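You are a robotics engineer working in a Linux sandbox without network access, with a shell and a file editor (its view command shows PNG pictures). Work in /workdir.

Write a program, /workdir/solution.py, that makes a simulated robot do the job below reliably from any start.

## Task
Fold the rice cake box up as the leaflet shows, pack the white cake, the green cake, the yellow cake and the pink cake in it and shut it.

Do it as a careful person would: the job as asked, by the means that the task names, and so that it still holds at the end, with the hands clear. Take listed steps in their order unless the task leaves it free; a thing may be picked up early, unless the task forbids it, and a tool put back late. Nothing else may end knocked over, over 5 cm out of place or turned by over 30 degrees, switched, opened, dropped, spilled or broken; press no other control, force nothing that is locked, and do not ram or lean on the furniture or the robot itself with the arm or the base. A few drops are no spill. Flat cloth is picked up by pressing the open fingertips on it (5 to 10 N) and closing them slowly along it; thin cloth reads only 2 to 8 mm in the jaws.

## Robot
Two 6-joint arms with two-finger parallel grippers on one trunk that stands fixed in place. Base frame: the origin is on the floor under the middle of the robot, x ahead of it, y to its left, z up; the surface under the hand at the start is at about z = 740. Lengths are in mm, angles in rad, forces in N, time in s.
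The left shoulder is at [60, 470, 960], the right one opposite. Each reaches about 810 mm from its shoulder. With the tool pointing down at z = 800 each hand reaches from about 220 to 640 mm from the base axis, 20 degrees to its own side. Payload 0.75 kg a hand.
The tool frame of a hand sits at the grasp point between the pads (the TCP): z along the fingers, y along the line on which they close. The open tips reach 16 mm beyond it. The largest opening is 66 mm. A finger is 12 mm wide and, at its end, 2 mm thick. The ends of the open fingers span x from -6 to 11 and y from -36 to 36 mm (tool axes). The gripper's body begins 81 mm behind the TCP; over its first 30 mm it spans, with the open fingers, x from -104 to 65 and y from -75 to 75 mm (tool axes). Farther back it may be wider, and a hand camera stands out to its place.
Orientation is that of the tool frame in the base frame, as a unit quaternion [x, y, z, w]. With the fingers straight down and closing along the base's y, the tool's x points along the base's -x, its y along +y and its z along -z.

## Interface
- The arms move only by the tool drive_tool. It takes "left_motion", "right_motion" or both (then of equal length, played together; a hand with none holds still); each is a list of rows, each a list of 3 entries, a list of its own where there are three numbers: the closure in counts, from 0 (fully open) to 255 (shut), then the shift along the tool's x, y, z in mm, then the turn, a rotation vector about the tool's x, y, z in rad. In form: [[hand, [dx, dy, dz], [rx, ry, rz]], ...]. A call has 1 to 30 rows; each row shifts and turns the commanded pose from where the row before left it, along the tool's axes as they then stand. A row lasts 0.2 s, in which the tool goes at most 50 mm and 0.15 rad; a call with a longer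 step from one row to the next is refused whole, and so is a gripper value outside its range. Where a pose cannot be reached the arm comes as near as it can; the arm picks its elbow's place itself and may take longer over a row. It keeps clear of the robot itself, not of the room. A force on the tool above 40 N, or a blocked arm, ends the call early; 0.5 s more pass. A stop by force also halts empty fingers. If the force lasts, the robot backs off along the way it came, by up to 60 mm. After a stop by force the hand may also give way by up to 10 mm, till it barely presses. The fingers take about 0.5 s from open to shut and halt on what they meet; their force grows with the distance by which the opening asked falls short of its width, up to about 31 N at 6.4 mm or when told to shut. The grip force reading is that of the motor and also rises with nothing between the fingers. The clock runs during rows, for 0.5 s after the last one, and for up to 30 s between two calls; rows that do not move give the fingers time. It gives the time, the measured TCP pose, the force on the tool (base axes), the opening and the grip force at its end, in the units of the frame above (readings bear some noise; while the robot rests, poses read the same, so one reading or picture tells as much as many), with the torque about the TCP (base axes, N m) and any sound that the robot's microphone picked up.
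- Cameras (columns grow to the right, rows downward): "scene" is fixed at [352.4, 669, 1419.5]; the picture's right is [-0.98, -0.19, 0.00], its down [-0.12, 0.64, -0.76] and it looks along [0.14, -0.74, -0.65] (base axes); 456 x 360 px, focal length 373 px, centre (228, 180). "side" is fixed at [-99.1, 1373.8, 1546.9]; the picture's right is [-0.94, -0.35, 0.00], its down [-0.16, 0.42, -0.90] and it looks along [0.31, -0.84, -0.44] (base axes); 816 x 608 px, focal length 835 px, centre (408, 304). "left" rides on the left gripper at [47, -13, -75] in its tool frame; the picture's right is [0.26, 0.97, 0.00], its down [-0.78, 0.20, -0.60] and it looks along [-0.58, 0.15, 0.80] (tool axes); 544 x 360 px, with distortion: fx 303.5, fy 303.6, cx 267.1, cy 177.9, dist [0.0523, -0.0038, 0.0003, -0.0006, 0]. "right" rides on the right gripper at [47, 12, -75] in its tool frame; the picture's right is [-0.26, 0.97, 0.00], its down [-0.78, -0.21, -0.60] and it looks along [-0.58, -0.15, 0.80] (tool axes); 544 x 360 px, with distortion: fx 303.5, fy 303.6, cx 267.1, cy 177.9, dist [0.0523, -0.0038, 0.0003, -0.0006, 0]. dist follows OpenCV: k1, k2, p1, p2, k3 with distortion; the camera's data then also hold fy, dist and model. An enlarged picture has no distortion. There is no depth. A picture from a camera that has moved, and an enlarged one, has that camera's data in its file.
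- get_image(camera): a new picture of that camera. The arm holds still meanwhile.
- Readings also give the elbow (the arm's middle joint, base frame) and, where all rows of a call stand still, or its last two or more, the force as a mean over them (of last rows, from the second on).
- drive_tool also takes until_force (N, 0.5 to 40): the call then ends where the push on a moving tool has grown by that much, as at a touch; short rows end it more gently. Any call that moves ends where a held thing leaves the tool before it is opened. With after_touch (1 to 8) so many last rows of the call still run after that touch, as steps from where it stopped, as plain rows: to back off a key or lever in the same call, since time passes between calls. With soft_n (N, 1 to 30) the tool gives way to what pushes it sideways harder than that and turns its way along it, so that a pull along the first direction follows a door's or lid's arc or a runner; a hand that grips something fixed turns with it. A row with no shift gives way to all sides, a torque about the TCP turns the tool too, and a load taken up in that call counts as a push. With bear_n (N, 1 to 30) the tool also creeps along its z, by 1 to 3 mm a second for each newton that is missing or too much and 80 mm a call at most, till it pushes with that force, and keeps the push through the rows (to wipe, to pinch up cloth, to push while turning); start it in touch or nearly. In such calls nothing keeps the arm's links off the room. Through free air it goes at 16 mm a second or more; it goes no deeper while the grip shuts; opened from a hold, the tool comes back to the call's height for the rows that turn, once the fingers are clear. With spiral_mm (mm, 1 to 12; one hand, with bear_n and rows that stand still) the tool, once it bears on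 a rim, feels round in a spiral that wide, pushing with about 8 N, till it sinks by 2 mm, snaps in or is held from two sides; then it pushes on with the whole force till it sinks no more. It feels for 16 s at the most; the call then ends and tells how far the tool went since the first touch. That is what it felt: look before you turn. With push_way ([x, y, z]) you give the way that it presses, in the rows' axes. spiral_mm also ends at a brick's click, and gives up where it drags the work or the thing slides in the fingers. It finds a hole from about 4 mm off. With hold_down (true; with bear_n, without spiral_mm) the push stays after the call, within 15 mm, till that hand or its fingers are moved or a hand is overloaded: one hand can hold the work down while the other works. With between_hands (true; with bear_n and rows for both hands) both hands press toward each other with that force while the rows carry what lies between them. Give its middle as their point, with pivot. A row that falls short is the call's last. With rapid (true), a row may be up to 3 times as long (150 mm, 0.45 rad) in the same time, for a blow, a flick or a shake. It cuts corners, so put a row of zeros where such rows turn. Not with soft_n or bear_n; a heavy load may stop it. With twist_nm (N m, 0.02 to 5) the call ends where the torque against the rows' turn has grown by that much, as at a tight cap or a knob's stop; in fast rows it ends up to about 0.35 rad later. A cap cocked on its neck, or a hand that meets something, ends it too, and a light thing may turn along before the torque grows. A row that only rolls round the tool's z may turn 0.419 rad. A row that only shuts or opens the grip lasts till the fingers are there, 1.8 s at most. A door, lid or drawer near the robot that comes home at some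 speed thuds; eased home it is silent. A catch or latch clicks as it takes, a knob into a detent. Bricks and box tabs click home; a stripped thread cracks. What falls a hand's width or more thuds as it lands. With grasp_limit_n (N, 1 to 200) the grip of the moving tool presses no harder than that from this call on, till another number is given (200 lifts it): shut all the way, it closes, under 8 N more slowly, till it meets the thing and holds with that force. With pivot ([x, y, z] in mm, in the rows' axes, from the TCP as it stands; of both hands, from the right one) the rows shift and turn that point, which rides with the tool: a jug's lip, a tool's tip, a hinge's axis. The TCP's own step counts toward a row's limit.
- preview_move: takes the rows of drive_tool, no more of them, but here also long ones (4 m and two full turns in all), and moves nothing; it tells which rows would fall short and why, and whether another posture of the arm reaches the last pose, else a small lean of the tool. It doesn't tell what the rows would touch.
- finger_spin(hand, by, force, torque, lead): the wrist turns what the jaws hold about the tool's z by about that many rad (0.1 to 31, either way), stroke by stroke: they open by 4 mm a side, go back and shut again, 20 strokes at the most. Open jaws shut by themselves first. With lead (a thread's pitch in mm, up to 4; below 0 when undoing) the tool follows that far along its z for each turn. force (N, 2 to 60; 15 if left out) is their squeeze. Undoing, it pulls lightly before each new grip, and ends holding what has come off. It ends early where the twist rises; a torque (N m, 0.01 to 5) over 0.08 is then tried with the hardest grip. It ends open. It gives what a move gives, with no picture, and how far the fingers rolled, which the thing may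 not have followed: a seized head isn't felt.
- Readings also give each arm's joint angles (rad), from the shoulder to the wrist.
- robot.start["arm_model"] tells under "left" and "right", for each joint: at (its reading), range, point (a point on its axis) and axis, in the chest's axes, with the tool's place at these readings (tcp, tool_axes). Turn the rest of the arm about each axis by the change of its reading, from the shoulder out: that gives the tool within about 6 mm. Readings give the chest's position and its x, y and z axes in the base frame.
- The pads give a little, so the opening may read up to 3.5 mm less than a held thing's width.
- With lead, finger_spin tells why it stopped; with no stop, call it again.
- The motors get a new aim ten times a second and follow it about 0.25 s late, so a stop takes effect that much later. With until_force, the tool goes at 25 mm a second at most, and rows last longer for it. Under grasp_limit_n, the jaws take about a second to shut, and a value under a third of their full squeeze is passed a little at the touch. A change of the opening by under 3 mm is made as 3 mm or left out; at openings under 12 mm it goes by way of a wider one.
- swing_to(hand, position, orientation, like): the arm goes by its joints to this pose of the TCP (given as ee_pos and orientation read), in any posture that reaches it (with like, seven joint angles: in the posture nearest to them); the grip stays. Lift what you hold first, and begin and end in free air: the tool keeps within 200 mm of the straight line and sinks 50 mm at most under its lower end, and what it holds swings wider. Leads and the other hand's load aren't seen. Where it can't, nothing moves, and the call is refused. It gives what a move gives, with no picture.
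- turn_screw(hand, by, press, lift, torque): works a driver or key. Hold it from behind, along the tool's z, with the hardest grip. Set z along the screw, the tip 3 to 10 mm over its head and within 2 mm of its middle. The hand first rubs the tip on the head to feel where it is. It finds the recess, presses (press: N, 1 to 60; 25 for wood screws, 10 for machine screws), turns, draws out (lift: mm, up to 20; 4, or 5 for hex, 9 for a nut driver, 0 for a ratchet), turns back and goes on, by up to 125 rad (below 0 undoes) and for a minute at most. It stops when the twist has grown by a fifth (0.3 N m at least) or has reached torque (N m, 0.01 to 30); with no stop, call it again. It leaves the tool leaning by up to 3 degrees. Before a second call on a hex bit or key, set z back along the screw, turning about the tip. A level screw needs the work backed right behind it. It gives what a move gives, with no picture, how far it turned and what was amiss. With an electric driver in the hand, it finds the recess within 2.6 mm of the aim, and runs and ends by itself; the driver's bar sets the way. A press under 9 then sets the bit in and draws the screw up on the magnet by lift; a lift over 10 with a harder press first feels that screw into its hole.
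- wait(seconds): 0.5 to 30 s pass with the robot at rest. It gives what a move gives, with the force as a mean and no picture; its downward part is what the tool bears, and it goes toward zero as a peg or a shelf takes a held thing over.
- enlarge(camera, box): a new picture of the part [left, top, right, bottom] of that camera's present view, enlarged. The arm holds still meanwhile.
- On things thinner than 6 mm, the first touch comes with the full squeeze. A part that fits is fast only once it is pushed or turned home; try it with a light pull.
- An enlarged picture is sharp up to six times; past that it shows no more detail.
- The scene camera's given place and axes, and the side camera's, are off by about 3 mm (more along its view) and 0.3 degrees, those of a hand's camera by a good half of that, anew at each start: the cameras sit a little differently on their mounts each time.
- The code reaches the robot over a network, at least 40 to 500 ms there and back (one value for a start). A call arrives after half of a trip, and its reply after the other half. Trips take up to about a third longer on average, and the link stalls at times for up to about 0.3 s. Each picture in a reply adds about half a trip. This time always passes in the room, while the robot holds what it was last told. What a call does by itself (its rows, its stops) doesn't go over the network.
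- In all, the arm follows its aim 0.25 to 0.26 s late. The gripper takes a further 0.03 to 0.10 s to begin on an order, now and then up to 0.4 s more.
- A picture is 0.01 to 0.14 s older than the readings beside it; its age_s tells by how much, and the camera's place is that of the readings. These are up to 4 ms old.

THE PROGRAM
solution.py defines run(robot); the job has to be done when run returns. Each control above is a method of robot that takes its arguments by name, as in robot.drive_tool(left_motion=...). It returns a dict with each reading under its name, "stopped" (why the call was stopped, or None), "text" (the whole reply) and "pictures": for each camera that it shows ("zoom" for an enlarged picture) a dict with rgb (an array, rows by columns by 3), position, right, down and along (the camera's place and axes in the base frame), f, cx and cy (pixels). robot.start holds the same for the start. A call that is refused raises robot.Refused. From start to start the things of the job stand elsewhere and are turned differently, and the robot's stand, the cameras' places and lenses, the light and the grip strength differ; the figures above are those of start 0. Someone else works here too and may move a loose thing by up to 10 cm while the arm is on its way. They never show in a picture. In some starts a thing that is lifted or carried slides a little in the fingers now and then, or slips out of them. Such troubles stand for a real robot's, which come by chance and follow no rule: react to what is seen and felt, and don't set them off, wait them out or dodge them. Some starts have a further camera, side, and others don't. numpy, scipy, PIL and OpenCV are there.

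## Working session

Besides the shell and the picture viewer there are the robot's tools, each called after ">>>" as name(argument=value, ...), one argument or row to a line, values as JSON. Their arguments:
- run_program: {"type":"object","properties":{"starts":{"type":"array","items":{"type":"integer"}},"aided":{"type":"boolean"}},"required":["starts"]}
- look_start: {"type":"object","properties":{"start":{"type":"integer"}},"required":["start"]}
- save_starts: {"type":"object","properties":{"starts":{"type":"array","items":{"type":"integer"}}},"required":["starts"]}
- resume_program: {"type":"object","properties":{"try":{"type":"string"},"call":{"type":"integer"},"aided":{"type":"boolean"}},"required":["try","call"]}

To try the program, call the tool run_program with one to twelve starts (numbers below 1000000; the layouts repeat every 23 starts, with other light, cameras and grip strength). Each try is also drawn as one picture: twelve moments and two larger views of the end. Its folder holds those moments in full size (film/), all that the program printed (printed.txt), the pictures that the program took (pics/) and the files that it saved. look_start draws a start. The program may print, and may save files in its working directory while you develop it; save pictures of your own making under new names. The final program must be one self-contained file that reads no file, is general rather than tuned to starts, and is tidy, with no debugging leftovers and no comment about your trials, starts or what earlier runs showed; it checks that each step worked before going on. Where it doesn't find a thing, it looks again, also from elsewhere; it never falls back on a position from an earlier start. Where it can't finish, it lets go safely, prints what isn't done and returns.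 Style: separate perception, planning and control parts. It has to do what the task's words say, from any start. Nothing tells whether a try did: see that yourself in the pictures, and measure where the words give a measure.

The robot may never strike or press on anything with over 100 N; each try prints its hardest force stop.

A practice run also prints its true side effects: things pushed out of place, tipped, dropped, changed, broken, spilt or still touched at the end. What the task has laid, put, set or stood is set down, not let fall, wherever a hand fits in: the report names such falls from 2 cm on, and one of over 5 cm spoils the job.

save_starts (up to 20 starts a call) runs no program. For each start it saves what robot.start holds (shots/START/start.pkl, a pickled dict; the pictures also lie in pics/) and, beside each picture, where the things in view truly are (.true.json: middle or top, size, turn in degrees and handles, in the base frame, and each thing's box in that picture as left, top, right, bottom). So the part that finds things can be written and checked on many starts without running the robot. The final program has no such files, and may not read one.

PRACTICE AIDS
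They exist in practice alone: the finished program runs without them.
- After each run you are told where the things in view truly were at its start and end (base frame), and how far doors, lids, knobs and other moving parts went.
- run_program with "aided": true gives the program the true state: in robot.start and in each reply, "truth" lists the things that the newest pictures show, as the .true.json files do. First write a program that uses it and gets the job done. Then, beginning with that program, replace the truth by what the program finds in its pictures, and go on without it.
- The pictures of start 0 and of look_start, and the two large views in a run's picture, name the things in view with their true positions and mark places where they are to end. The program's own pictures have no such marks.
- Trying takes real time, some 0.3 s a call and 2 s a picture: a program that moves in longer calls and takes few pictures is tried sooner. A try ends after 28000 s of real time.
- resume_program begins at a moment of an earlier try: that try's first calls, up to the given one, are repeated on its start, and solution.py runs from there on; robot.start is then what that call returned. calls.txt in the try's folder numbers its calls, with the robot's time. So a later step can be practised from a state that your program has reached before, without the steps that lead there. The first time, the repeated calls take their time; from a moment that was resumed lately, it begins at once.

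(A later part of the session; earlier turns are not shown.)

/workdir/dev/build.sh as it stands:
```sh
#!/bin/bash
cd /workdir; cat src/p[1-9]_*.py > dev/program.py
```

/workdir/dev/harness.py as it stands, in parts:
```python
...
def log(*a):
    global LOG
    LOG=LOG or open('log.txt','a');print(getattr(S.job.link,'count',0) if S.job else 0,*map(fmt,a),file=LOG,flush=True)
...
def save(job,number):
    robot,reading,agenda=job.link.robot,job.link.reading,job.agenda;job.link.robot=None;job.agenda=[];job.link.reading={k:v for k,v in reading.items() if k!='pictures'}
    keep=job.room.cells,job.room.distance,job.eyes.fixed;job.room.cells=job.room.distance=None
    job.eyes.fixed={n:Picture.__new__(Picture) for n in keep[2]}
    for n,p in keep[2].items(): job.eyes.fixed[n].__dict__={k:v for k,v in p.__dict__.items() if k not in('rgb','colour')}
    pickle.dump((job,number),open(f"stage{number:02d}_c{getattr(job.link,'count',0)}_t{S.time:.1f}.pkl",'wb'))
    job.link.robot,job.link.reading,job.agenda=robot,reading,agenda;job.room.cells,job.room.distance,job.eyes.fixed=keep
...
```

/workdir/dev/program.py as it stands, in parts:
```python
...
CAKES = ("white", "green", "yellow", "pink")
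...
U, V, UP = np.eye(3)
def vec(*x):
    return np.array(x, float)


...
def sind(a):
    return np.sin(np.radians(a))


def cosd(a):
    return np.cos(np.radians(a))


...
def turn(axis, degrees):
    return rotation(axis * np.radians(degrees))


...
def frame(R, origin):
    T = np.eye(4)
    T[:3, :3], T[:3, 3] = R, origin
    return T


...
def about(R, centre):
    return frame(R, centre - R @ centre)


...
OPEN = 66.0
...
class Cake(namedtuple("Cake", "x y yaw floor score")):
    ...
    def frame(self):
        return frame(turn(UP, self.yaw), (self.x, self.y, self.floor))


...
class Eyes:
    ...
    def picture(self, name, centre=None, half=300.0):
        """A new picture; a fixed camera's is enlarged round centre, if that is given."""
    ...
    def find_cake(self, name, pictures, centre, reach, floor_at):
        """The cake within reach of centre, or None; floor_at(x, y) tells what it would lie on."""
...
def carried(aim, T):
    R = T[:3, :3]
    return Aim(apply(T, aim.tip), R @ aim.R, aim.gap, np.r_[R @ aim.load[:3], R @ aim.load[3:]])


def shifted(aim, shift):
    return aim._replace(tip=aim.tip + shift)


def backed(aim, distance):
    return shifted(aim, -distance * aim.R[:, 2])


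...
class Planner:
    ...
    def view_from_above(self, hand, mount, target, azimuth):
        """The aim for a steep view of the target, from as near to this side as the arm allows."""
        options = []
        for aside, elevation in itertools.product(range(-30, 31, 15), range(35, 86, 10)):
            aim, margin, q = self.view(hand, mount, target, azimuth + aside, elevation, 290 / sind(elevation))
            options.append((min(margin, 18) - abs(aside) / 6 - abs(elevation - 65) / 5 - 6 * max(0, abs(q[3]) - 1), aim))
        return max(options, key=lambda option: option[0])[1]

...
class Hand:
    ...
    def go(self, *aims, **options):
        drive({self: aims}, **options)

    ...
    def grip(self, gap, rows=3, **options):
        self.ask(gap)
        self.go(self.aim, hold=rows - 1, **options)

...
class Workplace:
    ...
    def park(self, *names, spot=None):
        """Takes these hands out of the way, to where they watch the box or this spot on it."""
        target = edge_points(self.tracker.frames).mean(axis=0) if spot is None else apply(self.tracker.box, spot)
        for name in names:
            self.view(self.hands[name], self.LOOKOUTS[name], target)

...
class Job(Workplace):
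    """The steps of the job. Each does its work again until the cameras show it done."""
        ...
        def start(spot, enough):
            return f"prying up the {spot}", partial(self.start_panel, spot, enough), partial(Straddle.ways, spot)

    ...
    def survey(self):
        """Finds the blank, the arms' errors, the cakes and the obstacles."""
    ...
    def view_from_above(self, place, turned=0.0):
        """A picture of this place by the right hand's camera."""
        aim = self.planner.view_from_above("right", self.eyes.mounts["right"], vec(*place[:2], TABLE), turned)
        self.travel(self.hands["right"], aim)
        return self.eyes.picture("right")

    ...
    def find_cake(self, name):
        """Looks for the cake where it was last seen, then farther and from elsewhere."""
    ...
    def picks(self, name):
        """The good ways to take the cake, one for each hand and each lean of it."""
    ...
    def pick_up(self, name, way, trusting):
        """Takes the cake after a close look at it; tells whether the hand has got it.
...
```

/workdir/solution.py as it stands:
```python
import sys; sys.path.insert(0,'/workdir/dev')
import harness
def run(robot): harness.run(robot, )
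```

```bash
cd /workdir; awk '/^class Picture/,/^def silhouette|^Edges|^def /' src/p2_perception.py | head -70; echo ......; awk '/^class Cake|^Cake =/{f=1} f' src/p2_perception.py
```

```text
class Picture:
    """A camera picture as redness, blueness and brightness, all on a log scale."""

    def __init__(self, name, data, q=None):
        self.name, self.q = name, q
        self.focal = vec(data["f"], data.get("fy", data["f"]))
        self.centre = vec(data["cx"], data["cy"]) - 0.5
        self.distortion = data.get("dist", np.zeros(5))
        R = np.column_stack([data["right"], data["down"], data["along"]])
        self.nominal = self.pose = frame(Rotation.from_matrix(R).as_matrix(), data["position"])
        rgb = cv2.GaussianBlur(data["rgb"].astype("f4"), (0, 0), 0.7) + 12
        self.colour = np.log(np.dstack([rgb[..., 0] / rgb[..., 1], rgb[..., 2] / rgb[..., 1], rgb.mean(axis=2)]))
        self.size = vec(*rgb.shape[1::-1])

    @property
    def eye(self):
        return self.pose[:3, 3]

    def project(self, points):
        """Pixels of the points; those behind or far beside the lens land outside the picture."""
        p = (points - self.eye) @ self.pose[:3, :3]
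        depth = np.maximum(p[..., 2], 1e-3)
        x, y = np.clip(p[..., 0] / depth, -3, 3), np.clip(p[..., 1] / depth, -3, 3)
        r2 = np.minimum(x * x + y * y, 4)
        k1, k2, p1, p2, _ = self.distortion
        gain = 1 + k1 * r2 + k2 * r2 * r2
        return self.centre + self.focal * np.stack([x * gain + 2 * p1 * x * y + p2 * (r2 + 2 * x * x),
                                                    y * gain + p1 * (r2 + 2 * y * y) + 2 * p2 * x * y], axis=-1)

    def covers(self, pixels, border=4):
        return np.all((pixels > border) & (pixels < self.size - 1 - border), axis=-1)

    def shadow(self, points, z):
        """Where the rays through the points meet the level z."""
        rays = points - self.eye
        return (self.eye + rays * ((z - self.eye[2]) / np.minimum(rays[:, 2], -1e-3))[:, None])[:, :2]

    def from_above(self, image, centre, half, step, z):
        """The image laid onto the level z, on a grid of 2 * half + 1 cells indexed by x and y."""
        x, y = np.meshgrid(*(c + step * np.arange(-half, half + 1) for c in centre[:2]), indexing="ij")
        return sample(image, self.project(np.dstack([x, y, np.full(x.shape, z)])))


def sample(image, pixels):
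......
class Cake(namedtuple("Cake", "x y yaw floor score")):
    @property
    def frame(self):
        return frame(turn(UP, self.yaw), (self.x, self.y, self.floor))


class Picture:
    """A camera picture as redness, blueness and brightness, all on a log scale."""

    def __init__(self, name, data, q=None):
        self.name, self.q = name, q
        self.focal = vec(data["f"], data.get("fy", data["f"]))
        self.centre = vec(data["cx"], data["cy"]) - 0.5
        self.distortion = data.get("dist", np.zeros(5))
        R = np.column_stack([data["right"], data["down"], data["along"]])
        self.nominal = self.pose = frame(Rotation.from_matrix(R).as_matrix(), data["position"])
        rgb = cv2.GaussianBlur(data["rgb"].astype("f4"), (0, 0), 0.7) + 12
        self.colour = np.log(np.dstack([rgb[..., 0] / rgb[..., 1], rgb[..., 2] / rgb[..., 1], rgb.mean(axis=2)]))
        self.size = vec(*rgb.shape[1::-1])

    @property
    def eye(self):
        return self.pose[:3, 3]

    def project(self, points):
        """Pixels of the points; those behind or far beside the lens land outside the picture."""
        p = (points - self.eye) @ self.pose[:3, :3]
        depth = np.maximum(p[..., 2], 1e-3)
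        x, y = np.clip(p[..., 0] / depth, -3, 3), np.clip(p[..., 1] / depth, -3, 3)
        r2 = np.minimum(x * x + y * y, 4)
        k1, k2, p1, p2, _ = self.distortion
        gain = 1 + k1 * r2 + k2 * r2 * r2
        return self.centre + self.focal * np.stack([x * gain + 2 * p1 * x * y + p2 * (r2 + 2 * x * x),
                                                    y * gain + p1 * (r2 + 2 * y * y) + 2 * p2 * x * y], axis=-1)

    def covers(self, pixels, border=4):
        return np.all((pixels > border) & (pixels < self.size - 1 - border), axis=-1)

    def shadow(self, points, z):
        """Where the rays through the points meet the level z."""
        rays = points - self.eye
        return (self.eye + rays * ((z - self.eye[2]) / np.minimum(rays[:, 2], -1e-3))[:, None])[:, :2]

    def from_above(self, image, centre, half, step, z):
        """The image laid onto the level z, on a grid of 2 * half + 1 cells indexed by x and y."""
        x, y = np.meshgrid(*(c + step * np.arange(-half, half + 1) for c in centre[:2]), indexing="ij")
        return sample(image, self.project(np.dstack([x, y, np.full(x.shape, z)])))


def sample(image, pixels):
    """The image at a two-dimensional array of pixels, zero outside it."""
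    return cv2.remap(image.astype("f4", copy=False), pixels.astype("f4"), None, cv2.INTER_LINEAR)


def block(start, size=6):
    return slice(start, start + size)


class Tracker:
    """Kalman filter over the box's pose, its hinge angles and the errors of the cameras and arms.

    It is fed with the box's edges as the pictures show them. Each arm has errors in its joint
    readings, its camera mount and its foot, and a small one that changes with the posture.
    """

    BOX, ANGLES = block(0), block(6, 14)
    FIXED = {"scene": block(20), "side": block(26)}
    OFFSET, MOUNT, FOOT, LOCAL = ({"left": block(32 + i), "right": block(56 + i)} for i in (0, 6, 12, 18))
    LOCAL_SPREAD = vec(1.2, 1.2, 1.2, 0.005, 0.005, 0.005)

    def __init__(self, arms):
        self.arms, self.postures, self.fast = arms, {}, set()
        self.state, spread = np.zeros(80), np.full(80, 0.002)
        spread[self.BOX] = 30, 30, 0.2, 0.001, 0.001, 0.2
        for part in self.FIXED.values():
            spread[part] = 3, 3, 4, 0.005, 0.005, 0.005
        for hand in HANDS:
            spread[self.OFFSET[hand]] = 0.02, 0.015, 0.02, 0.05, 0.04, 0.05
            spread[self.MOUNT[hand]] = 1.3, 1.3, 1.3, 0.003, 0.003, 0.003
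            spread[self.FOOT[hand]] = 2, 2, 2, 0.004, 0.004, 0.002
            spread[self.LOCAL[hand]] = self.LOCAL_SPREAD
        self.covariance = np.diag(spread ** 2)

    @property
    def box(self):
        x = self.state
        return frame(rotation([x[3], x[4], 0]) @ rotation([0, 0, x[5]]), x[:3] + TABLE * UP)

    @property
    def angles(self):
        return dict(zip(HINGES, np.degrees(self.state[self.ANGLES])))

    @property
    def frames(self):
        return panel_frames(self.box, self.angles)

    def assume(self, index, value, spread):
        self.covariance[index, :] = self.covariance[:, index] = 0
        self.state[index], self.covariance[index, index] = value, spread ** 2

    def assume_place(self, place, mm, degrees):
        self.assume(0, place[0], mm)
        self.assume(1, place[1], mm)
        self.assume(5, np.radians(place[2]), np.radians(degrees))

    def assume_angle(self, name, angle, spread):
        self.assume(self.ANGLES.start + HINGES.index(name), np.radians(angle), np.radians(spread))

    def make_fast(self, guess):
        """Takes these hinges to stay as they are from now on."""
        for name, (angle, spread) in guess.items():
            self.assume_angle(name, angle, spread / 3)
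        self.fast = set(guess)

    def loosen(self, mm, degrees):
        """Allows for the box having shifted and turned, and for its raised panels having given a little."""
        spread = np.zeros(len(self.state))
        spread[[0, 1, 5]] = mm, mm, np.radians(degrees)
        spread[self.ANGLES] = np.radians([1.5 * (abs(a) > 2 and name not in self.fast) for name, a in self.angles.items()])
        self.covariance += np.diag(spread ** 2)

    def note_posture(self, hand, q):
        """Forgets the arm's posture-bound error as far as the posture has changed."""
        moved = np.linalg.norm((q - self.postures.get(hand, q)) * vec(1.5, 1.5, 1.5, 0.7, 0.7, 0.7))
        kept, part = np.exp(-moved / 0.7), self.LOCAL[hand]
        self.state[part] *= kept
        self.covariance[part, :] *= kept
        self.covariance[:, part] *= kept
        self.covariance[part, part] += np.diag(self.LOCAL_SPREAD ** 2 * (1 - kept ** 2))
        self.postures[hand] = q

    def foot(self, hand):
        x = self.state[self.FOOT[hand]]
        return frame(np.eye(3), x[:3]) @ about(rotation(x[3:]), self.arms[hand].shoulder)

    def tool(self, hand, q):
        """Where the tool truly is at these joint readings."""
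        offset, local = self.state[self.OFFSET[hand]], self.state[self.LOCAL[hand]]
        return self.foot(hand) @ self.arms[hand].forward(q + offset) @ nudge(local)

    def readings(self, hand, tool, bend):
        """The joint readings at which the tool truly is there, or as near as it can come."""
        arm = self.arms[hand]
        T = inverse(self.foot(hand)) @ tool @ inverse(nudge(self.state[self.LOCAL[hand]]))
        q = wrap(arm.solve(T[:3, 3], T[:3, :3], bend)[0] - self.state[self.OFFSET[hand]])
        return np.clip(q, arm.limits[:, 0] + 0.02, arm.limits[:, 1] - 0.02)

    def place(self, picture):
        """Corrects the picture's camera pose; gives the camera's twist for each state entry."""
        moves, name = np.zeros((len(self.state), 6)), picture.name
        if name in self.FIXED:
            lens = self.FIXED[name]
            picture.pose = picture.nominal @ nudge(self.state[lens])
        else:
            arm, lens, tool = self.arms[name], self.MOUNT[name], self.tool(name, picture.q)
            picture.pose = tool @ inverse(arm.forward(picture.q)) @ picture.nominal @ nudge(self.state[lens])
            _, points, directions = arm.chain(picture.q + self.state[self.OFFSET[name]])
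            moves[self.OFFSET[name]] = np.hstack([np.cross(points, directions), directions])
            moves[self.FOOT[name]] = twists(np.eye(3), arm.shoulder)
            moves[self.LOCAL[name]] = twists(tool[:3, :3], tool[:3, 3])
        moves[lens] = twists(picture.pose[:3, :3], picture.eye)
        return moves

    def jacobian(self, picture, frames, panel, points, normal):
        """The points' pixels, and how far each state entry moves them along the normals."""
        moves = -self.place(picture)
        moves[self.BOX] = twists(np.eye(3), frames[0, :3, 3])
        for row, (T, name) in enumerate(zip(frames[1:], HINGES), self.ANGLES.start):
            axis = T[:3, :3] @ PANELS[name].axis
            moves[row] = np.r_[np.cross(apply(T, PANELS[name].pivot), axis), axis]
        pixels = picture.project(points)
        slope = np.stack([dot(picture.project(points + 0.1 * d) - pixels, normal) / 0.1 for d in np.eye(3)], axis=1)
        J = np.hstack([slope, np.cross(points, slope)]) @ moves.T
        J[:, self.ANGLES] *= MOVED_BY[panel]
        return pixels, J

    def match(self, picture, frames, limit):
        """Looks for each expected edge across itself; gives the finds and how many could be seen."""
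        self.place(picture)
        edges = silhouette(picture.eye, frames)
        pixels = picture.project(edges.point)
        tangent = picture.project(edges.point + edges.along) - pixels
        scale = picture.focal[0] / np.maximum((edges.point - picture.eye) @ picture.pose[:3, 2], 1)
        usable = picture.covers(pixels) & (np.linalg.norm(tangent, axis=1) > 0.25 * scale)
        if usable.sum() < 5:
            return None, 0
        edges = Silhouette(*(a[usable] for a in edges))
        pixels, tangent, scale = pixels[usable], unit(tangent[usable]), scale[usable]
        normal = tangent[:, ::-1] * vec(-1, 1)
        normal *= np.sign(dot(normal, picture.project(edges.point + edges.across) - pixels))[:, None]
        J = self.jacobian(picture, frames, edges.panel, edges.point, normal)[1]
        reach = np.clip(3 * np.sqrt(dot(J @ self.covariance, J)) + 1.5, 2.5, limit)
        offset, strength, lit = strongest_edges(picture, pixels, tangent, normal, reach, edges.on_table)
        noise = np.hypot(0.5, np.where(edges.on_table, 0.3, 1.2) * scale)
        weight = np.where(edges.on_table, 1, 0.5 if limit < 15 else 0.1)
        found = (edges.panel, edges.local, normal, pixels + normal * offset[:, None], reach, noise, weight)
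        return Match(*(a[strength > 1] for a in found)), float(weight[lit].sum())

    def fit(self, pictures, rounds=7):
        """The update that these pictures would give; the filter itself is left as it was."""
        prior, prior_weight = self.state.copy(), np.linalg.inv(self.covariance)
        for limit in np.maximum(2.5, 50 * 0.55 ** np.arange(rounds)):
            frames = self.frames
            matches, seen = zip(*(self.match(picture, frames, limit) for picture in pictures))
            for iteration in range(3):
                weight, pull, agree = prior_weight.copy(), prior_weight @ (self.state - prior), 0.0
                frames = self.frames
                for picture, m in zip(pictures, matches):
                    if m is None or len(m.panel) < 5:
                        continue
                    points = apply_each(frames[m.panel], m.local)
                    pixels, J = self.jacobian(picture, frames, m.panel, points, m.normal)
                    miss = dot(pixels - m.target, m.normal)
                    spread = np.maximum(m.noise, m.reach / 4 * 0.65 ** iteration)
                    trust = 0.5 * m.weight / (1 + (miss / spread) ** 2) ** 2 / spread ** 2
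                    weight += (J.T * trust) @ J
                    pull += (J.T * trust) @ miss
                    agree += m.weight[np.abs(miss) < 1.5 * m.noise].sum()
                self.state = self.state - np.linalg.solve(weight, pull)
        covariance = np.linalg.inv(weight)
        state, self.state = self.state, prior
        return Fit(state, (covariance + covariance.T) / 2, agree, sum(seen))

    def update(self, pictures, guesses=({},)):
        """Takes in the pictures if the box is where it is expected.

        Each guess maps hinges to an angle and its spread; the one that fits best is taken.
        """
        state, covariance = self.state, self.covariance

        def fitted(guess, moved=None):
            self.state, self.covariance = state.copy(), covariance.copy()
            if moved:
                self.assume_place((*moved.state[:2], np.degrees(moved.state[5])), 3, 1.5)
            for name, (angle, spread) in guess.items():
                self.assume_angle(name, angle, spread)
            return self.fit(pictures)

        def merit(fit):
            return fit.agree - 0.4 * fit.seen

        best = max(map(fitted, guesses), key=merit)
        if np.linalg.norm((best.state - state)[[0, 1, 5]] * (1, 1, 150)) > 9:
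            best = max(best, *(fitted(guess, best) for guess in guesses), key=merit)
        good = best.agree >= max(25, 0.45 * best.seen)
        self.state, self.covariance = best[:2] if good else (state, covariance)
        for picture in pictures:
            self.place(picture)
        return good


def strongest_edges(picture, pixels, tangent, normal, reach, on_table):
    """Offset and strength of the best edge along each normal, and whether the place is lit.

    Card is redder than the table; against other card only its brightness differs.
    """
    width = 3 if reach.max() > 6 else 2
    offsets = np.arange(-np.ceil(reach.max()) - width, np.ceil(reach.max()) + width + 0.1)
    lines = pixels[:, None] + normal[:, None] * offsets[None, :, None]
    profile = sum(sample(picture.colour, lines + tangent[:, None] * side) for side in (-2, 0, 2)) / 3
    sums = np.cumsum(np.pad(profile, ((0, 0), (1, 0), (0, 0))), axis=1)
    at = np.arange(width, len(offsets) - width)
    offsets = offsets[at]
    inner, outer = (sums[:, at] - sums[:, at - width]) / width, (sums[:, at + width + 1] - sums[:, at + 1]) / width
    lit = (inner[..., 2] > LIT) & (outer[..., 2] > LIT) & picture.covers(lines[:, at], width)
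    step = inner - outer
    strength = lit * np.where(on_table[:, None], step[..., 0] / 0.05, np.abs(step[..., 2]) / 0.08)
    nearness = (1 - 0.35 * np.abs(offsets) / reach[:, None]) * (np.abs(offsets) <= reach[:, None])
    best, rows = np.argmax(np.minimum(strength, 3 + 0.1 * strength) * nearness, axis=1), np.arange(len(pixels))
    for _ in range(3):
        best = np.clip(best, 1, len(offsets) - 2)
        before, here, after = (strength[rows, best + i] for i in (-1, 0, 1))
        peak = offsets[best] + np.clip(0.5 * (after - before) / np.maximum(2 * here - before - after, 1e-6), -1, 1)
        best = best + np.argmax([before, here + 1e-6, after], axis=0) - 1
    return peak, here, lit[:, len(offsets) // 2]


def search_box(pictures, angles, centre, reach, headings, step=4.0):
    """The place within reach of centre where the box's outline best fits the pictures."""
    size, cells = int(350 / step), int(reach / step)
    slopes = []
    for picture in pictures:
        colour = picture.from_above(picture.colour, centre, size + cells, step, TABLE)
        lit = ndimage.binary_erosion(colour[..., 2] > LIT, iterations=2)
        slope = -np.dstack(np.gradient(cv2.GaussianBlur(colour[..., 0], (0, 0), 0.8))) * lit[..., None]
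        slope /= np.maximum(np.linalg.norm(slope, axis=2, keepdims=True), 0.03)
        slopes.append(cv2.GaussianBlur(slope.astype("f4"), (0, 0), 0.8))
    finds = []
    for heading in headings:
        frames, score = panel_frames(on_table(*centre[:2], heading), angles), 0
        for picture, slope in zip(pictures, slopes):
            edges = silhouette(picture.eye, frames)
            at, ahead, out = (picture.shadow(edges.point + d, TABLE) for d in (0, edges.along, edges.across))
            normal = unit(ahead - at)[:, ::-1] * vec(-1, 1)
            normal *= np.sign(dot(normal, out - at))[:, None]
            cell = np.round((at - centre[:2]) / step).astype(int) + size
            keep = edges.on_table & np.all((cell >= 0) & (cell <= 2 * size), axis=1)
            template = np.zeros((2 * size + 1, 2 * size + 1, 2), "f4")
            np.add.at(template, tuple(cell[keep].T), normal[keep])
            score = score + cv2.matchTemplate(slope, template, cv2.TM_CCORR)
        cell = vec(*np.unravel_index(score.argmax(), score.shape))
        finds.append((score.max(), *(centre[:2] + (cell - cells) * step), heading))
    return vec(*max(finds)[1:])


def table_colour(picture, frames):
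    """The colour of the table round the box, or None where too little of it shows."""
    edges = silhouette(picture.eye, frames)
    pixels = picture.project((edges.point + 15 * edges.across)[edges.on_table])
    pixels = pixels[picture.covers(pixels)].astype(int)
    colours = picture.colour[pixels[:, 1], pixels[:, 0]]
    colours = colours[colours[:, 2] > LIT + 0.4]
    return np.median(colours, axis=0) if len(colours) >= 50 else None


def bare_table(picture, table):
    """The pixels that show the table."""
    red, blue, light = np.moveaxis(cv2.GaussianBlur(picture.colour, (0, 0), 1.0) - table, 2, 0)
    mask = ((np.abs(red) < 0.04) & (np.abs(blue) < 0.055) & (light > -0.6) & (light < 0.3)).astype("u1")
    mask = cv2.morphologyEx(mask, cv2.MORPH_OPEN, np.ones((5, 5), "u1"))
    return cv2.morphologyEx(mask, cv2.MORPH_CLOSE, np.ones((3, 3), "u1"))


def cake_evidence(picture, table, name):
    """+1 where a pixel has the colour of the cake's top, -1 where it has not, 0 where it is too dark to tell."""
    red, blue, _ = np.moveaxis(picture.colour - table, 2, 0)
    member = {
        "white": (blue > 0.02) & (red > 0.0) & (red < 0.17) & (red < 0.06 + 2 * blue),
        "green": (blue < -0.075) & (red < 0.07),
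        "yellow": (red > 0.075) & (blue < -0.04 - 1.3 * red),
        "pink": (red > 0.18) & (blue > 0.05) & (red < 0.25 + 2.2 * blue),
    }[name]
    lit = picture.colour[..., 2] > (LIT + 0.4 if name == "white" else LIT)
    return np.where(member, 1.0, -1.0) * lit


def cake_template(picture, centre, yaw, top, step, size):
    """A cake as the camera sees it at the level of its top: +1 on the top, -1 round the whole cake.

    The flower and the sides, which take on the colour of what lies about, count for nothing.
    """
    radius, flower = 4.0, 12.0

    def depth_within(levels):
        corners = np.array(list(itertools.product((-0.5, 0.5), (-0.5, 0.5), levels)))
        corners = corners * (vec(*CAKE_SIZE) - 2 * radius) - radius / 2 * UP
        points = picture.shadow(corners @ turn(UP, yaw).T + vec(*centre[:2], top), top)
        hull = cv2.convexHull(np.round(((points - centre[:2]) / step + size)[:, ::-1] * 16).clip(-1e5, 1e5).astype("i4"))
        outside = cv2.fillConvexPoly(np.ones((2 * size + 1, 2 * size + 1), "u1"), hull, 0, shift=4)
        return radius - (cv2.distanceTransform(outside, cv2.DIST_L2, 5) + 0.5 * outside) * step

    from_middle = np.hypot(*(np.indices((2 * size + 1, 2 * size + 1)) - size)) * step
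    within, depth = (depth_within([0]) > 0) & (from_middle > flower), depth_within([-1.2, 0])
    around = (depth <= 0) & (depth > -10)
    return (within / max(within.sum(), 1) - around / max(around.sum(), 1)).astype("f4") / 2


def search_cake(views, name, centre, floor, reach, step, yaws):
    """The cake's best place near centre in views of (picture, table colour); its score is 1 at most."""
    size, cells, top = int(80 / step), int(reach / step), floor + CAKE_SIZE[2]
    maps = [picture.from_above(cake_evidence(picture, table, name), centre, size + cells, step, top)
            for picture, table in views]
    finds = []
    for yaw in yaws:
        scores = np.array([
            cv2.matchTemplate(evidence, cake_template(picture, centre, yaw, top, step, size), cv2.TM_CCORR)
            for (picture, _), evidence in zip(views, maps)])
        cell = np.unravel_index(scores.sum(axis=0).argmax(), scores.shape[1:])
        each = scores[:, cell[0], cell[1]]
        finds.append((each.sum(), Cake(*(centre[:2] + (vec(*cell) - cells) * step), yaw, floor, each.max())))
    return max(finds)[1]


class Room:
    """The obstacles on the table: whatever no picture shows to be clear, and the robot's stand."""

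    CORNER, CELL, SHAPE = vec(0, -700, TABLE), 10.0, (95, 140, 40)
    EDGE, UNSEEN = 210.0, 110.0

    def __init__(self):
        self.cells = self.CORNER + self.CELL * np.moveaxis(np.indices(self.SHAPE, "f4"), 0, -1)
        self.heights = np.full(self.SHAPE[:2], self.UNSEEN)
        self.measure([])

    def carve(self, views, frames, cakes):
        """Finds the height of every place from views of (picture, table colour) of the flat blank."""
        levels = self.cells[:, :, ::2]
        clear = np.zeros(levels.shape[:3], bool)
        for picture, table in views:
            pixels = picture.project(levels).reshape(len(levels), -1, 2)
            clear |= (sample(bare_table(picture, table), pixels) > 0.9).reshape(clear.shape)
        heights = np.where(clear.any(axis=2), clear.argmax(axis=2), levels.shape[2]) * 2 * self.CELL
        ground = self.cells[:, :, 0]
        from_blank = apply(inverse(frames[0]), ground.reshape(-1, 3))
        blank = sum(in_polygon(panel.outline, from_blank) for panel in PANELS.values()).reshape(heights.shape)
        heights[ndimage.binary_dilation(blank) | (ground[..., 0] < self.EDGE)] = 0
        heights *= ndimage.binary_opening(heights > 0, np.ones((3, 3)))
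        board = np.linalg.norm(ground[..., :2] - np.mean([cake[:2] for cake in cakes], axis=0), axis=2) < 185
        self.heights = np.where(board, np.minimum(heights, BOARD_THICKNESS + 8), heights)
        self.measure(cakes)

    def measure(self, cakes, points=np.zeros((0, 3))):
        """Works out the distance from every cell to the nearest obstacle, these cakes and points included."""
        solid = self.cells[..., 2] < TABLE + self.heights[..., None]
        solid[tuple(np.clip(np.round((points - self.CORNER) / self.CELL), 0, vec(*self.SHAPE) - 1).astype(int).T)] = True
        solid |= np.all((self.cells >= STAND_LOW - 4) & (self.cells <= STAND_HIGH), axis=-1)
        for cake in cakes:
            near = np.linalg.norm(self.cells[..., :2] - cake[:2], axis=-1) < 32
            solid |= near & (self.cells[..., 2] < cake.floor + CAKE_SIZE[2])
        self.distance = ndimage.distance_transform_edt(~solid, sampling=self.CELL).astype("f4")

    def clearance(self, points):
        cells = np.moveaxis((points - self.CORNER) / self.CELL, -1, 0)
        return ndimage.map_coordinates(self.distance, cells, order=1, mode="nearest") - 2

    def raised(self, x, y):
        return self.heights[tuple(np.round((vec(x, y) - self.CORNER[:2]) / self.CELL).astype(int))] > 0


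class Eyes:
    """Takes pictures and finds the box and the cakes in them."""

    def __init__(self, link, tracker):
        self.link, self.tracker = link, tracker
        start = link.reading["pictures"]
        self.fixed = {name: Picture(name, start[name]) for name in Tracker.FIXED if name in start}
        self.mounts = {hand: inverse(tracker.arms[hand].forward(link.joints(hand))) @ Picture(hand, start[hand]).pose
                       for hand in HANDS}
        self.table = {}

    def picture(self, name, centre=None, half=300.0):
        """A new picture; a fixed camera's is enlarged round centre, if that is given."""
        if name in self.fixed and centre is not None:
            whole = self.fixed[name]
            depth = max((centre - whole.eye) @ whole.pose[:3, 2], 1)
            extent = whole.size * min(0.5, whole.focal[0] * half / depth / whole.size[0])
            middle = np.clip(whole.project(centre), extent, whole.size - extent)
            box = [int(round(v)) for v in (*(middle - extent), *(middle + extent))]
            picture = Picture(name, self.link.call("enlarge", camera=name, box=box)["pictures"]["zoom"])
        else:
            picture = Picture(name, self.link.call("get_image", camera=name)["pictures"][name])
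        if name in HANDS:
            picture.q = self.link.joints(name)
            self.tracker.note_posture(name, picture.q)
        self.tracker.place(picture)
        return picture

    def pictures(self, names, half=300.0):
        centre = edge_points(self.tracker.frames).mean(axis=0)
        return [self.picture(name, centre, half) for name in names]

    def track(self, pictures, guesses=({},)):
        """Follows the box into these pictures; tells whether it was found."""
        if not self.tracker.update(pictures, guesses):
            return False
        for picture in pictures:
            colour = table_colour(picture, self.tracker.frames)
            if colour is not None:
                self.table.setdefault(picture.name, []).append(colour)
        return True

    def search(self, pictures, centre, reach, headings, guesses=({},)):
        """Finds the box anew; tells whether it was found."""
        before = place_of(self.tracker.box)
        angles = {**self.tracker.angles, **{name: angle for name, (angle, _) in guesses[0].items()}}
        self.tracker.assume_place(search_box(pictures, angles, centre, reach, headings), 6, 2)
        found = self.track(pictures, guesses)
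        if not found:
            self.tracker.assume_place(before, 10, 4)
        return found

    def views(self, pictures):
        """The pictures whose camera's table colour is known, each with that colour."""
        for picture in pictures:
            self.tracker.place(picture)
        return [(p, np.median(self.table[p.name], axis=0)) for p in pictures if p.name in self.table]

    def find_cake(self, name, pictures, centre, reach, floor_at):
        """The cake within reach of centre, or None; floor_at(x, y) tells what it would lie on."""
        views, centre = self.views(pictures), vec(*centre[:2])
        cake = search_cake(views, name, centre, floor_at(*centre), reach, 3.0, (0, 30, 60))
        for reach, step, yaws in ((24, 2.0, np.arange(-45, 45, 9)), (6, 1.0, np.arange(-9, 10, 3))):
            cake = search_cake(views, name, vec(*cake[:2]), floor_at(*cake[:2]), reach, step, cake.yaw + yaws)
        return cake if cake.score > 0.5 else None
```

```bash
cd /workdir; awk '/^class Place/,/^class Closing/' src/p3_planning.py | head -24; awk '/^def viewpoint/,/^class |^def [^v]/' src/p3_planning.py | head -12; awk '/    def view_from_above/,/^$/' src/p3_planning.py; awk '/    def margins/,/^$/' src/p3_planning.py;  awk '/    def choose/,/^$/' src/p3_planning.py; grep -n "    def " src/p3_planning.py | sed -n '/__init__(self, tracker/,$p' | tr '\n' ';'; cat ex.sh; head -12 dev/exp2.py
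```

```text
class Place(Way):
    """The hand that has picked a cake sets it into its slot, leaning no more than the front wall allows."""

    flips = bends = (1,)

    @classmethod
    def ways(cls, slot, picks, angles):
        """The ways that lean about as much as one of these picks, so that the cake comes down nearly level."""
        ways = []
        for hand, pitch in itertools.product(HANDS, (13, 20, 27, 33)):
            alike = [pick for pick in picks if pick.hand == hand and abs(pick.pitch - pitch) <= 14]
            if alike:
                ways.append(cls(slot, pitch, min(alike, key=lambda pick: abs(pick.pitch - pitch))))
        return ways

    def __init__(self, slot, pitch, pick):
        self.slot, self.pitch, self.pick = slot, pitch, pick
        self.effort = abs(pitch - 20) / 4 + abs(pitch - pick.pitch) / 2
        self.keys = {pick.hand: [self.aim(66), self.aim(0)]}

    def aim(self, height):
        return cake_grip(vec(*self.slot, CARD + height), 0, self.pitch)._replace(gap=0.0)


def viewpoint(mount, eye, target):
    """The aim at which a hand's camera is at eye and looks at target."""
    along = unit(target - eye)
    right = unit(np.cross(along, UP))
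    return aim_of(frame(np.column_stack([right, np.cross(along, right), along]), eye) @ inverse(mount))


def ball_centres(tcp, R, balls):
    def view_from_above(self, hand, mount, target, azimuth):
        """The aim for a steep view of the target, from as near to this side as the arm allows."""
        options = []
        for aside, elevation in itertools.product(range(-30, 31, 15), range(35, 86, 10)):
            aim, margin, q = self.view(hand, mount, target, azimuth + aside, elevation, 290 / sind(elevation))
            options.append((min(margin, 18) - abs(aside) / 6 - abs(elevation - 65) / 5 - 6 * max(0, abs(q[3]) - 1), aim))
        return max(options, key=lambda option: option[0])[1]

    def margins(self, ways, frames):
        """The margin of the best way in each of the frames."""
        def best(way, hand, part):
            return np.max([self.reach(hand, way.keys[hand], part, Posture(flip, bend))[0]
                           for flip in way.flips for bend in way.bends], axis=0)

    def choose(self, ways, T):
        """The best of the ways in this frame, with a posture for each of its hands."""
        plans = []
        for index, way in enumerate(ways):
            margin, strain, postures = self.suits(way, T[None])[0], way.effort, {}
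            for hand, aims in way.keys.items():
                options = []
                for posture in itertools.starmap(Posture, itertools.product(way.flips, way.bends)):
                    spare, q = self.reach(hand, aims, T[None], posture)
                    cost = np.abs(q[0]).mean(axis=0) @ vec(0, 0, 0, 0.02, 0, 0.01) + 4 * (posture.bend < 0)
                    options.append((spare[0] - cost, spare[0], cost, posture))
                _, spare, cost, postures[hand] = max(options)
                margin, strain = min(margin, spare), strain + cost
            plans.append((margin - strain, Plan(margin, index, way, postures)))
        return max(plans, key=lambda plan: plan[0])[1]

487:    def __init__(self, tracker, room):;490:    def reach(self, hand, aims, frames, posture):;509:    def suits(self, way, frames):;522:    def leeway(self, frames):;528:    def margins(self, ways, frames):;530:        def best(way, hand, part):;539:    def choose(self, ways, T):;555:    def free_places(self, fineness):;581:    def route(self, agenda, fineness):;604:    def passage(self, hand, start, goal, laden):;618:    def view(self, hand, mount, target, azimuth, elevation, distance):;625:    def view_from_above(self, hand, mount, target, azimuth):;633:    def tour(self, hand, mount, start, count):;#!/bin/bash
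cd /workdir; dev/build.sh
printf "import sys; sys.path.insert(0,'/workdir/dev')\nimport exp2\ndef run(robot): exp2.$1\n" > solution.py
from harness import *
import harness
def start(robot):
    t=robot.start['time_s'];c=[p for p in glob.glob('/workdir/runs/*/stage*.pkl') if abs(float(p.rsplit('_t',1)[1][:-4])-t)<4]
    q=np.array(robot.start['left_joint angles'])
    for p in sorted(c)[::-1]:
        job,number=load(p,robot)
        if np.abs(np.array(job.link.reading['left_joint angles'])-q).max()<.06:
            job.agenda=[task for _,_,task in job.steps()[number:] if task];print(p[14:]);return job
    raise SystemExit('no pickle')
def tr(job,hand,names,tag='',cams=('scene',)):
    """true state; fingers in the true box frame"""
```

```bash
cd /workdir; sed -n 487,520p src/p3_planning.py; sed -n 618,623p src/p3_planning.py; grep -n "^def \|^[A-Z_]* = " src/p1_model.py | cut -d: -f2 | cut -c1-70 | tr '\n' ';'; grep -n "BALLS\b.*=\|_BALLS =" -A5 src/p[13]*.py | cut -c1-170 | head -16; awk '/^def hidden|^def visible/,/^$/' src/p1_model.py; python3 dev/mont.py 3 500 runs/093_start116/v0{824,828,835}_right.jpg 2>/dev/null; ls runs/093_start116/pics | sed -n '/^6[0-9][0-9]/p' | grep png | tr '\n' ' ' | cut -c1-10
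```

```text
    def __init__(self, tracker, room):
        self.tracker, self.room = tracker, room

    def reach(self, hand, aims, frames, posture):
        """The margin of these aims in each of the frames, and the joint angles in degrees."""
        arm, R = self.tracker.arms[hand], frames[:, None, :3, :3]
        tools = np.array([tool_of(aim, posture.flip) for aim in aims])
        tcp, R = (R @ tools[:, :3, 3:])[..., 0] + frames[:, None, :3, 3], R @ tools[:, :3, :3]
        q, spare, forearm = arm.solve(tcp, R, posture.bend)
        q = np.degrees(np.unwrap(wrap(q - self.tracker.state[Tracker.OFFSET[hand]]), axis=1))
        low, high = np.degrees(arm.limits.T)
        travel = (np.minimum(q - low, high - q) - vec(4, 2, 4, 6, 5, 6)) * vec(2, 3, 2, 2, 2, 2)
        margin = np.minimum.reduce([travel.min(axis=2), 2 * (spare - 3), 2 * (np.abs(q[..., 4]) - 11)]).min(axis=1)
        near = margin > -10
        balls = ball_centres(tcp[near], R[near], HAND_BALLS)
        clear = self.room.clearance(balls) - HAND_BALLS[:, 3]
        clear[..., 4:] = np.minimum(clear[..., 4:], balls[..., 4:, 2] - TABLE - HAND_BALLS[4:, 3])
        clear = np.minimum(clear, np.linalg.norm(balls[..., :2] - arm.shoulder[:2], axis=-1) - 135)
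        clear = np.minimum(clear.min(axis=2), self.room.clearance(forearm[near]) - 40).min(axis=1, initial=self.AMPLE)
        margin[near] = np.minimum(margin[near], clear)
        return margin, q

    def suits(self, way, frames):
        """The margin to the way's own bounds, to the card striking something and to the wrists crossing."""
        heading = np.degrees(np.arctan2(frames[:, 1, 0], frames[:, 0, 0]))
        spare = [2 * (heading - way.headings[0]), 2 * (way.headings[1] - heading)]
        spare += [self.room.clearance(frames[:, :3, :3] @ point + frames[:, :3, 3]) - 12 for point in way.sweep]
        for hand, aims in way.keys.items():
            work = frames[:, :2, :3] @ aims[1].tip + frames[:, :2, 3]
            spare.append((np.linalg.norm(work - self.tracker.arms[hand].shoulder[:2], axis=1) - way.nearest) / 2)
        if len(way.keys) == 2:
            left, right = ([backed(aim, 216).tip for aim in way.keys[hand]] @ frames[:, 1, :3].T for hand in HANDS)
            spare.append(left.min(axis=0) - right.max(axis=0) - 37)
        return np.min(spare, axis=0) + self.ENOUGH
    def view(self, hand, mount, target, azimuth, elevation, distance):
        """The aim that shows the target to the hand's camera from there, its margin and its joint angles."""
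        ahead = turn(UP, azimuth) @ unit((target - self.tracker.arms[hand].shoulder) * vec(1, 1, 0))
        aim = viewpoint(mount, target + distance * (sind(elevation) * UP - cosd(elevation) * ahead), target)
        margin, q = self.reach(hand, [aim], np.eye(4)[None], Posture(1, 1))
        return aim, margin[0], np.radians(q[0, 0])
TABLE = 740.0;HANDS = ("left", "right");CAKES = ("white", "green", "yellow", "pink");CAKE_SIZE = (49.0, 49.0, 30.0);BOARD_THICKNESS = 12.0;def vec(*x);def unit(v);def dot(a, b);def sind(a);def cosd(a);def rotation(rotvec);def rotvec_of(R);def turn(axis, degrees);def axes(z, y);def frame(R, origin);def inverse(T);def apply(T, points);def apply_each(frames, points);def about(R, centre);def nudge(x);def twists(R, centre);def on_table(x, y, heading);def place_of(T);CARD = 3.0;def box_panels();PANELS = box_panels();NAMES = list(PANELS);HINGES = NAMES[1;def edge_samples(spacing=5.0);def hangs_on(name, hinge);EDGES = edge_samples();MOVED_BY = np.array([[hangs_on(name, hinge) for hinge in HINGES] for n;def panel_frames(base, angles);def edge_points(frames);def in_polygon(polygon, points);def face_points(frames, spacing=10);def first_hit(frames, eye, points, own);def silhouette(eye, frames);JOINTS = [0, 1, 3, 4, 5, 6];TIP = vec(0, 0, 16);OPEN = 66.0;HAND_BALLS = np.array([;def wrap(angle);src/p1_model.py:267:HAND_BALLS = np.array([
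src/p1_model.py-268-    (0, 38, -8, 12), (0, -38, -8, 12), (3, 44, -50, 22), (3, -44, -50, 22), (3, 57, -97, 21), (3, -57, -97, 21),
src/p1_model.py-269-    (3, 22, -97, 24), (3, -22, -97, 24), (45, 0, -76, 22), (-78, 0, -122, 30), (-6, 0, -145, 34), (0, 0, -200, 36),
src/p1_model.py-270-], float)
src/p1_model.py-271-
src/p1_model.py-272-
--
src/p3_planning.py:455:FINGERTIP_BALLS = np.array([(0, y, 12, 4) for y in (-34, 0, 34)], float)
src/p3_planning.py:456:CAKE_BALLS = np.array([(x, y, 14, 16) for x in (-12, 12) for y in (-12, 12)], float)
src/p3_planning.py-457-
src/p3_planning.py-458-
src/p3_planning.py-459-def viewpoint(mount, eye, target):
src/p3_planning.py-460-    """The aim at which a hand's camera is at eye and looks at target."""
src/p3_planning.py-461-    along = unit(target - eye)
609_left.p
```

```bash
cd /workdir; awk '/^def first_hit/,/^def silhouette/' src/p1_model.py | head -24; grep -n "^def tool_of" -B12 -A28 src/p3_planning.py | grep -v '^[0-9]*-$' | cut -d- -f2- | cut -c1-130 | head -44; ls runs/093_start116/pics/*right.png | awk -F/ '{print $NF}' | sort -n | awk -F_ '$1>655 && $1<935' | tr '\n' ' '
```

```text
def first_hit(frames, eye, points, own):
    """Where each ray from the eye first meets a panel other than its own; 1 is at the point."""
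    nearest = np.full(len(points), np.inf)
    for index, panel in enumerate(PANELS.values()):
        to_panel = inverse(frames[index])
        start = apply(to_panel, eye)
        rays = apply(to_panel, points) - start
        t = (CARD / 2 - start[2]) / np.where(np.abs(rays[:, 2]) < 1e-9, 1e-9, rays[:, 2])
        hit = (t > 0) & (own != index) & in_polygon(panel.outline, start[:2] + t[:, None] * rays[:, :2])
        nearest[hit] = np.minimum(nearest[hit], t[hit])
    return nearest


def silhouette(eye, frames):
def backed(aim, distance):
    return shifted(aim, -distance * aim.R[:, 2])
def flipped(R, flip):
    return R * vec(flip, flip, 1)
def aim_of(tool):
    return Aim(apply(tool, TIP), tool[:3, :3])
37:def tool_of(aim, flip=1):
    return frame(flipped(aim.R, flip), aim.tip - aim.R @ TIP)
def ray(angle):
    """A direction in the u-z plane, counted from the front upwards."""
    return vec(-cosd(angle), sind(angle))
class Crease:
    """A spot on a panel's crease, the way from there to the panel's edge, and how far that is."""
    def __init__(self, panel, u, v, out, width):
        self.panel, self.hinge, self.out, self.width = panel, vec(u, v, CARD / 2), out, width
    def lift(self, angles):
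        """How far the spot has risen with the panels that bear it."""
        parent = panel_frames(np.eye(4), angles)[NAMES.index(PANELS[self.panel].parent)]
        return max(0.0, apply(parent, self.hinge)[2] - CARD / 2)
    def ray(self, angle):
        return cosd(angle) * self.out + sind(angle) * UP
    def tool(self, lean):
        return axes(-self.ray(90 + lean), self.ray(lean))
    def pinch(self, angle, radius, gap):
        return Aim(self.hinge + radius * self.ray(angle), self.tool(angle - 90), gap)
662_right.png 665_right.png 675_right.png 679_right.png 684_right.png 686_right.png 697_right.png 699_right.png 702_right.png 704_right.png 706_right.png 708_right.png 711_right.png 718_right.png 725_right.png 727_right.png 729_right.png 731_right.png 735_right.png 740_right.png 744_right.png 748_right.png 753_right.png 755_right.png 758_right.png 762_right.png 769_right.png 778_right.png 783_right.png 787_right.png 791_right.png 798_right.png 807_right.png 818_right.png 825_right.png 827_right.png 831_right.png 835_right.png 850_right.png 854_right.png 870_right.png 874_right.png 888_right.png 895_right.png 897_right.png 900_right.png 904_right.png 906_right.png 908_right.png 910_right.png 918_right.png 925_right.png 927_right.png 929_right.png 933_right.png 
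```

```bash
cd /workdir; python3 - <<'E'
from PIL import Image
W=Image.new('RGB',(1500,380))
for i,n in enumerate((665,679,727,906)):
    m=Image.open(f'runs/093_start116/pics/{n}_right.png').convert('RGB').crop((160,60,400,300)).resize((375,375),Image.LANCZOS);W.paste(m,(i*375,0))
W.save('/tmp/m.png')
E
```

```text
(no output)
```

View /tmp/m.png

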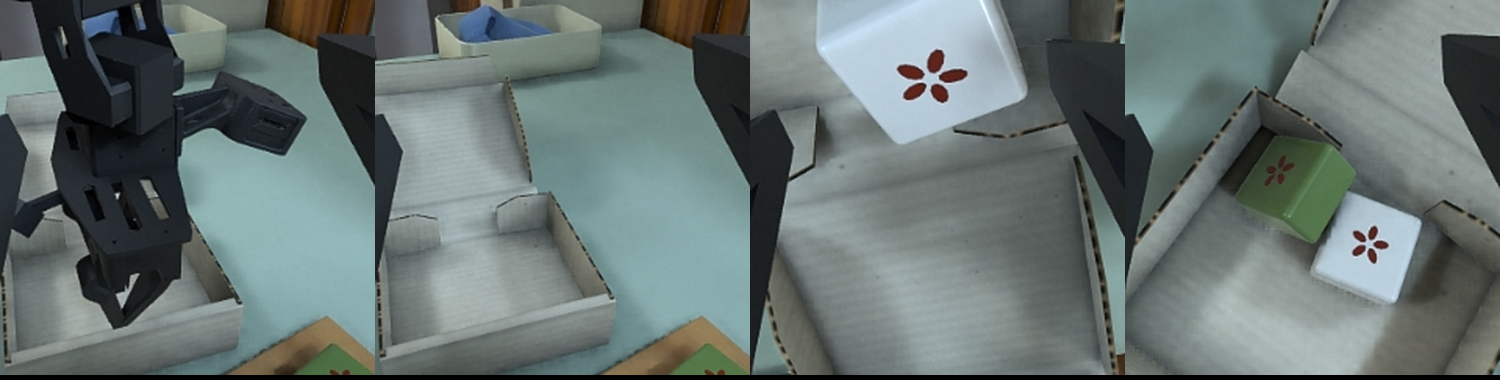

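```bash
cd /workdir; cat > dev/exp3.py <<'E'
"""practice only: drops cakes on purpose to get pictures of odd poses"""
from harness import *
import harness,copy
def sample_views(job,name,tag):
    t=S.truth[name+' cake'];c=vec(*t['centre'])
    pics=[job.view_from_above(c,a) for a in (-60,0,60)]
    pics+=[job.eyes.picture(n,c,150) for n in job.eyes.fixed]
    truth={n:dict(S.truth[n+' cake']) for n in CAKES}
    views=job.eyes.views(pics)
    for p,_ in views: p.rgb=p.rgb.copy()
    pickle.dump((views,truth,job.tracker.frames),open(f'sample_{tag}.pkl','wb'));log('sample',tag,name,truth[name]['centre'],truth[name]['tilt'])
def drop(job,name,target,rng,mode):
    job.find_cake(name);picks=[p for p in job.picks(name) if p.hand=='right']
    if not picks: return False
    way=min(picks,key=lambda p:abs(p.pitch-13));hand=job.hands['right']
    if not job.pick_up(name,way,True): return False
    ang=rng.uniform(0,360);r={'stack':rng.uniform(5,22),'lean':rng.uniform(26,42),'side':0}[mode]
    here=job.cakes[name];T=here.frame.copy();T[:2,3]=vec(*target[:2])+r*vec(cosd(ang),sind(ang));T[:3,:3]=turn(UP,rng.uniform(-40,40))@T[:3,:3]
    aim=way.keys['right'][2]._replace(gap=0.0)
    if mode=='side':
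        aim=carried(aim,about(turn(aim.R[:,1],(1 if np.cross(aim.R[:,1],aim.R[:,2])[2]>0 else -1)*-(way.pitch+40)),aim.tip))
    with suppress(Stopped):
        hand.frame=T;hand.go(shifted(aim,12*UP),step=20,laden=True)
    hand.grip(OPEN);hand.go(backed(hand.aim,60));job.eyes.picture('scene');job.eyes.picture('right');return True
def drops(robot):
    job=Job(robot);S.job=job;job.survey();rng=np.random.default_rng(int(abs(robot.start['right_ee_pos'][0])*10))
    a,b,c,d=rng.permutation(CAKES);job.park('left')
    if drop(job,a,job.cakes[b],rng,rng.choice(['stack','lean','lean'])): sample_views(job,a,'a')
    if drop(job,c,job.cakes[d],rng,'lean') if rng.random()<.5 else drop(job,c,job.cakes[c],rng,'side'): sample_views(job,c,'c')
E
dev/build.sh; printf "import sys; sys.path.insert(0,'/workdir/dev')\nimport exp3\ndef run(robot): exp3.drops(robot)\n" > solution.py
```

```text
(no output)
```

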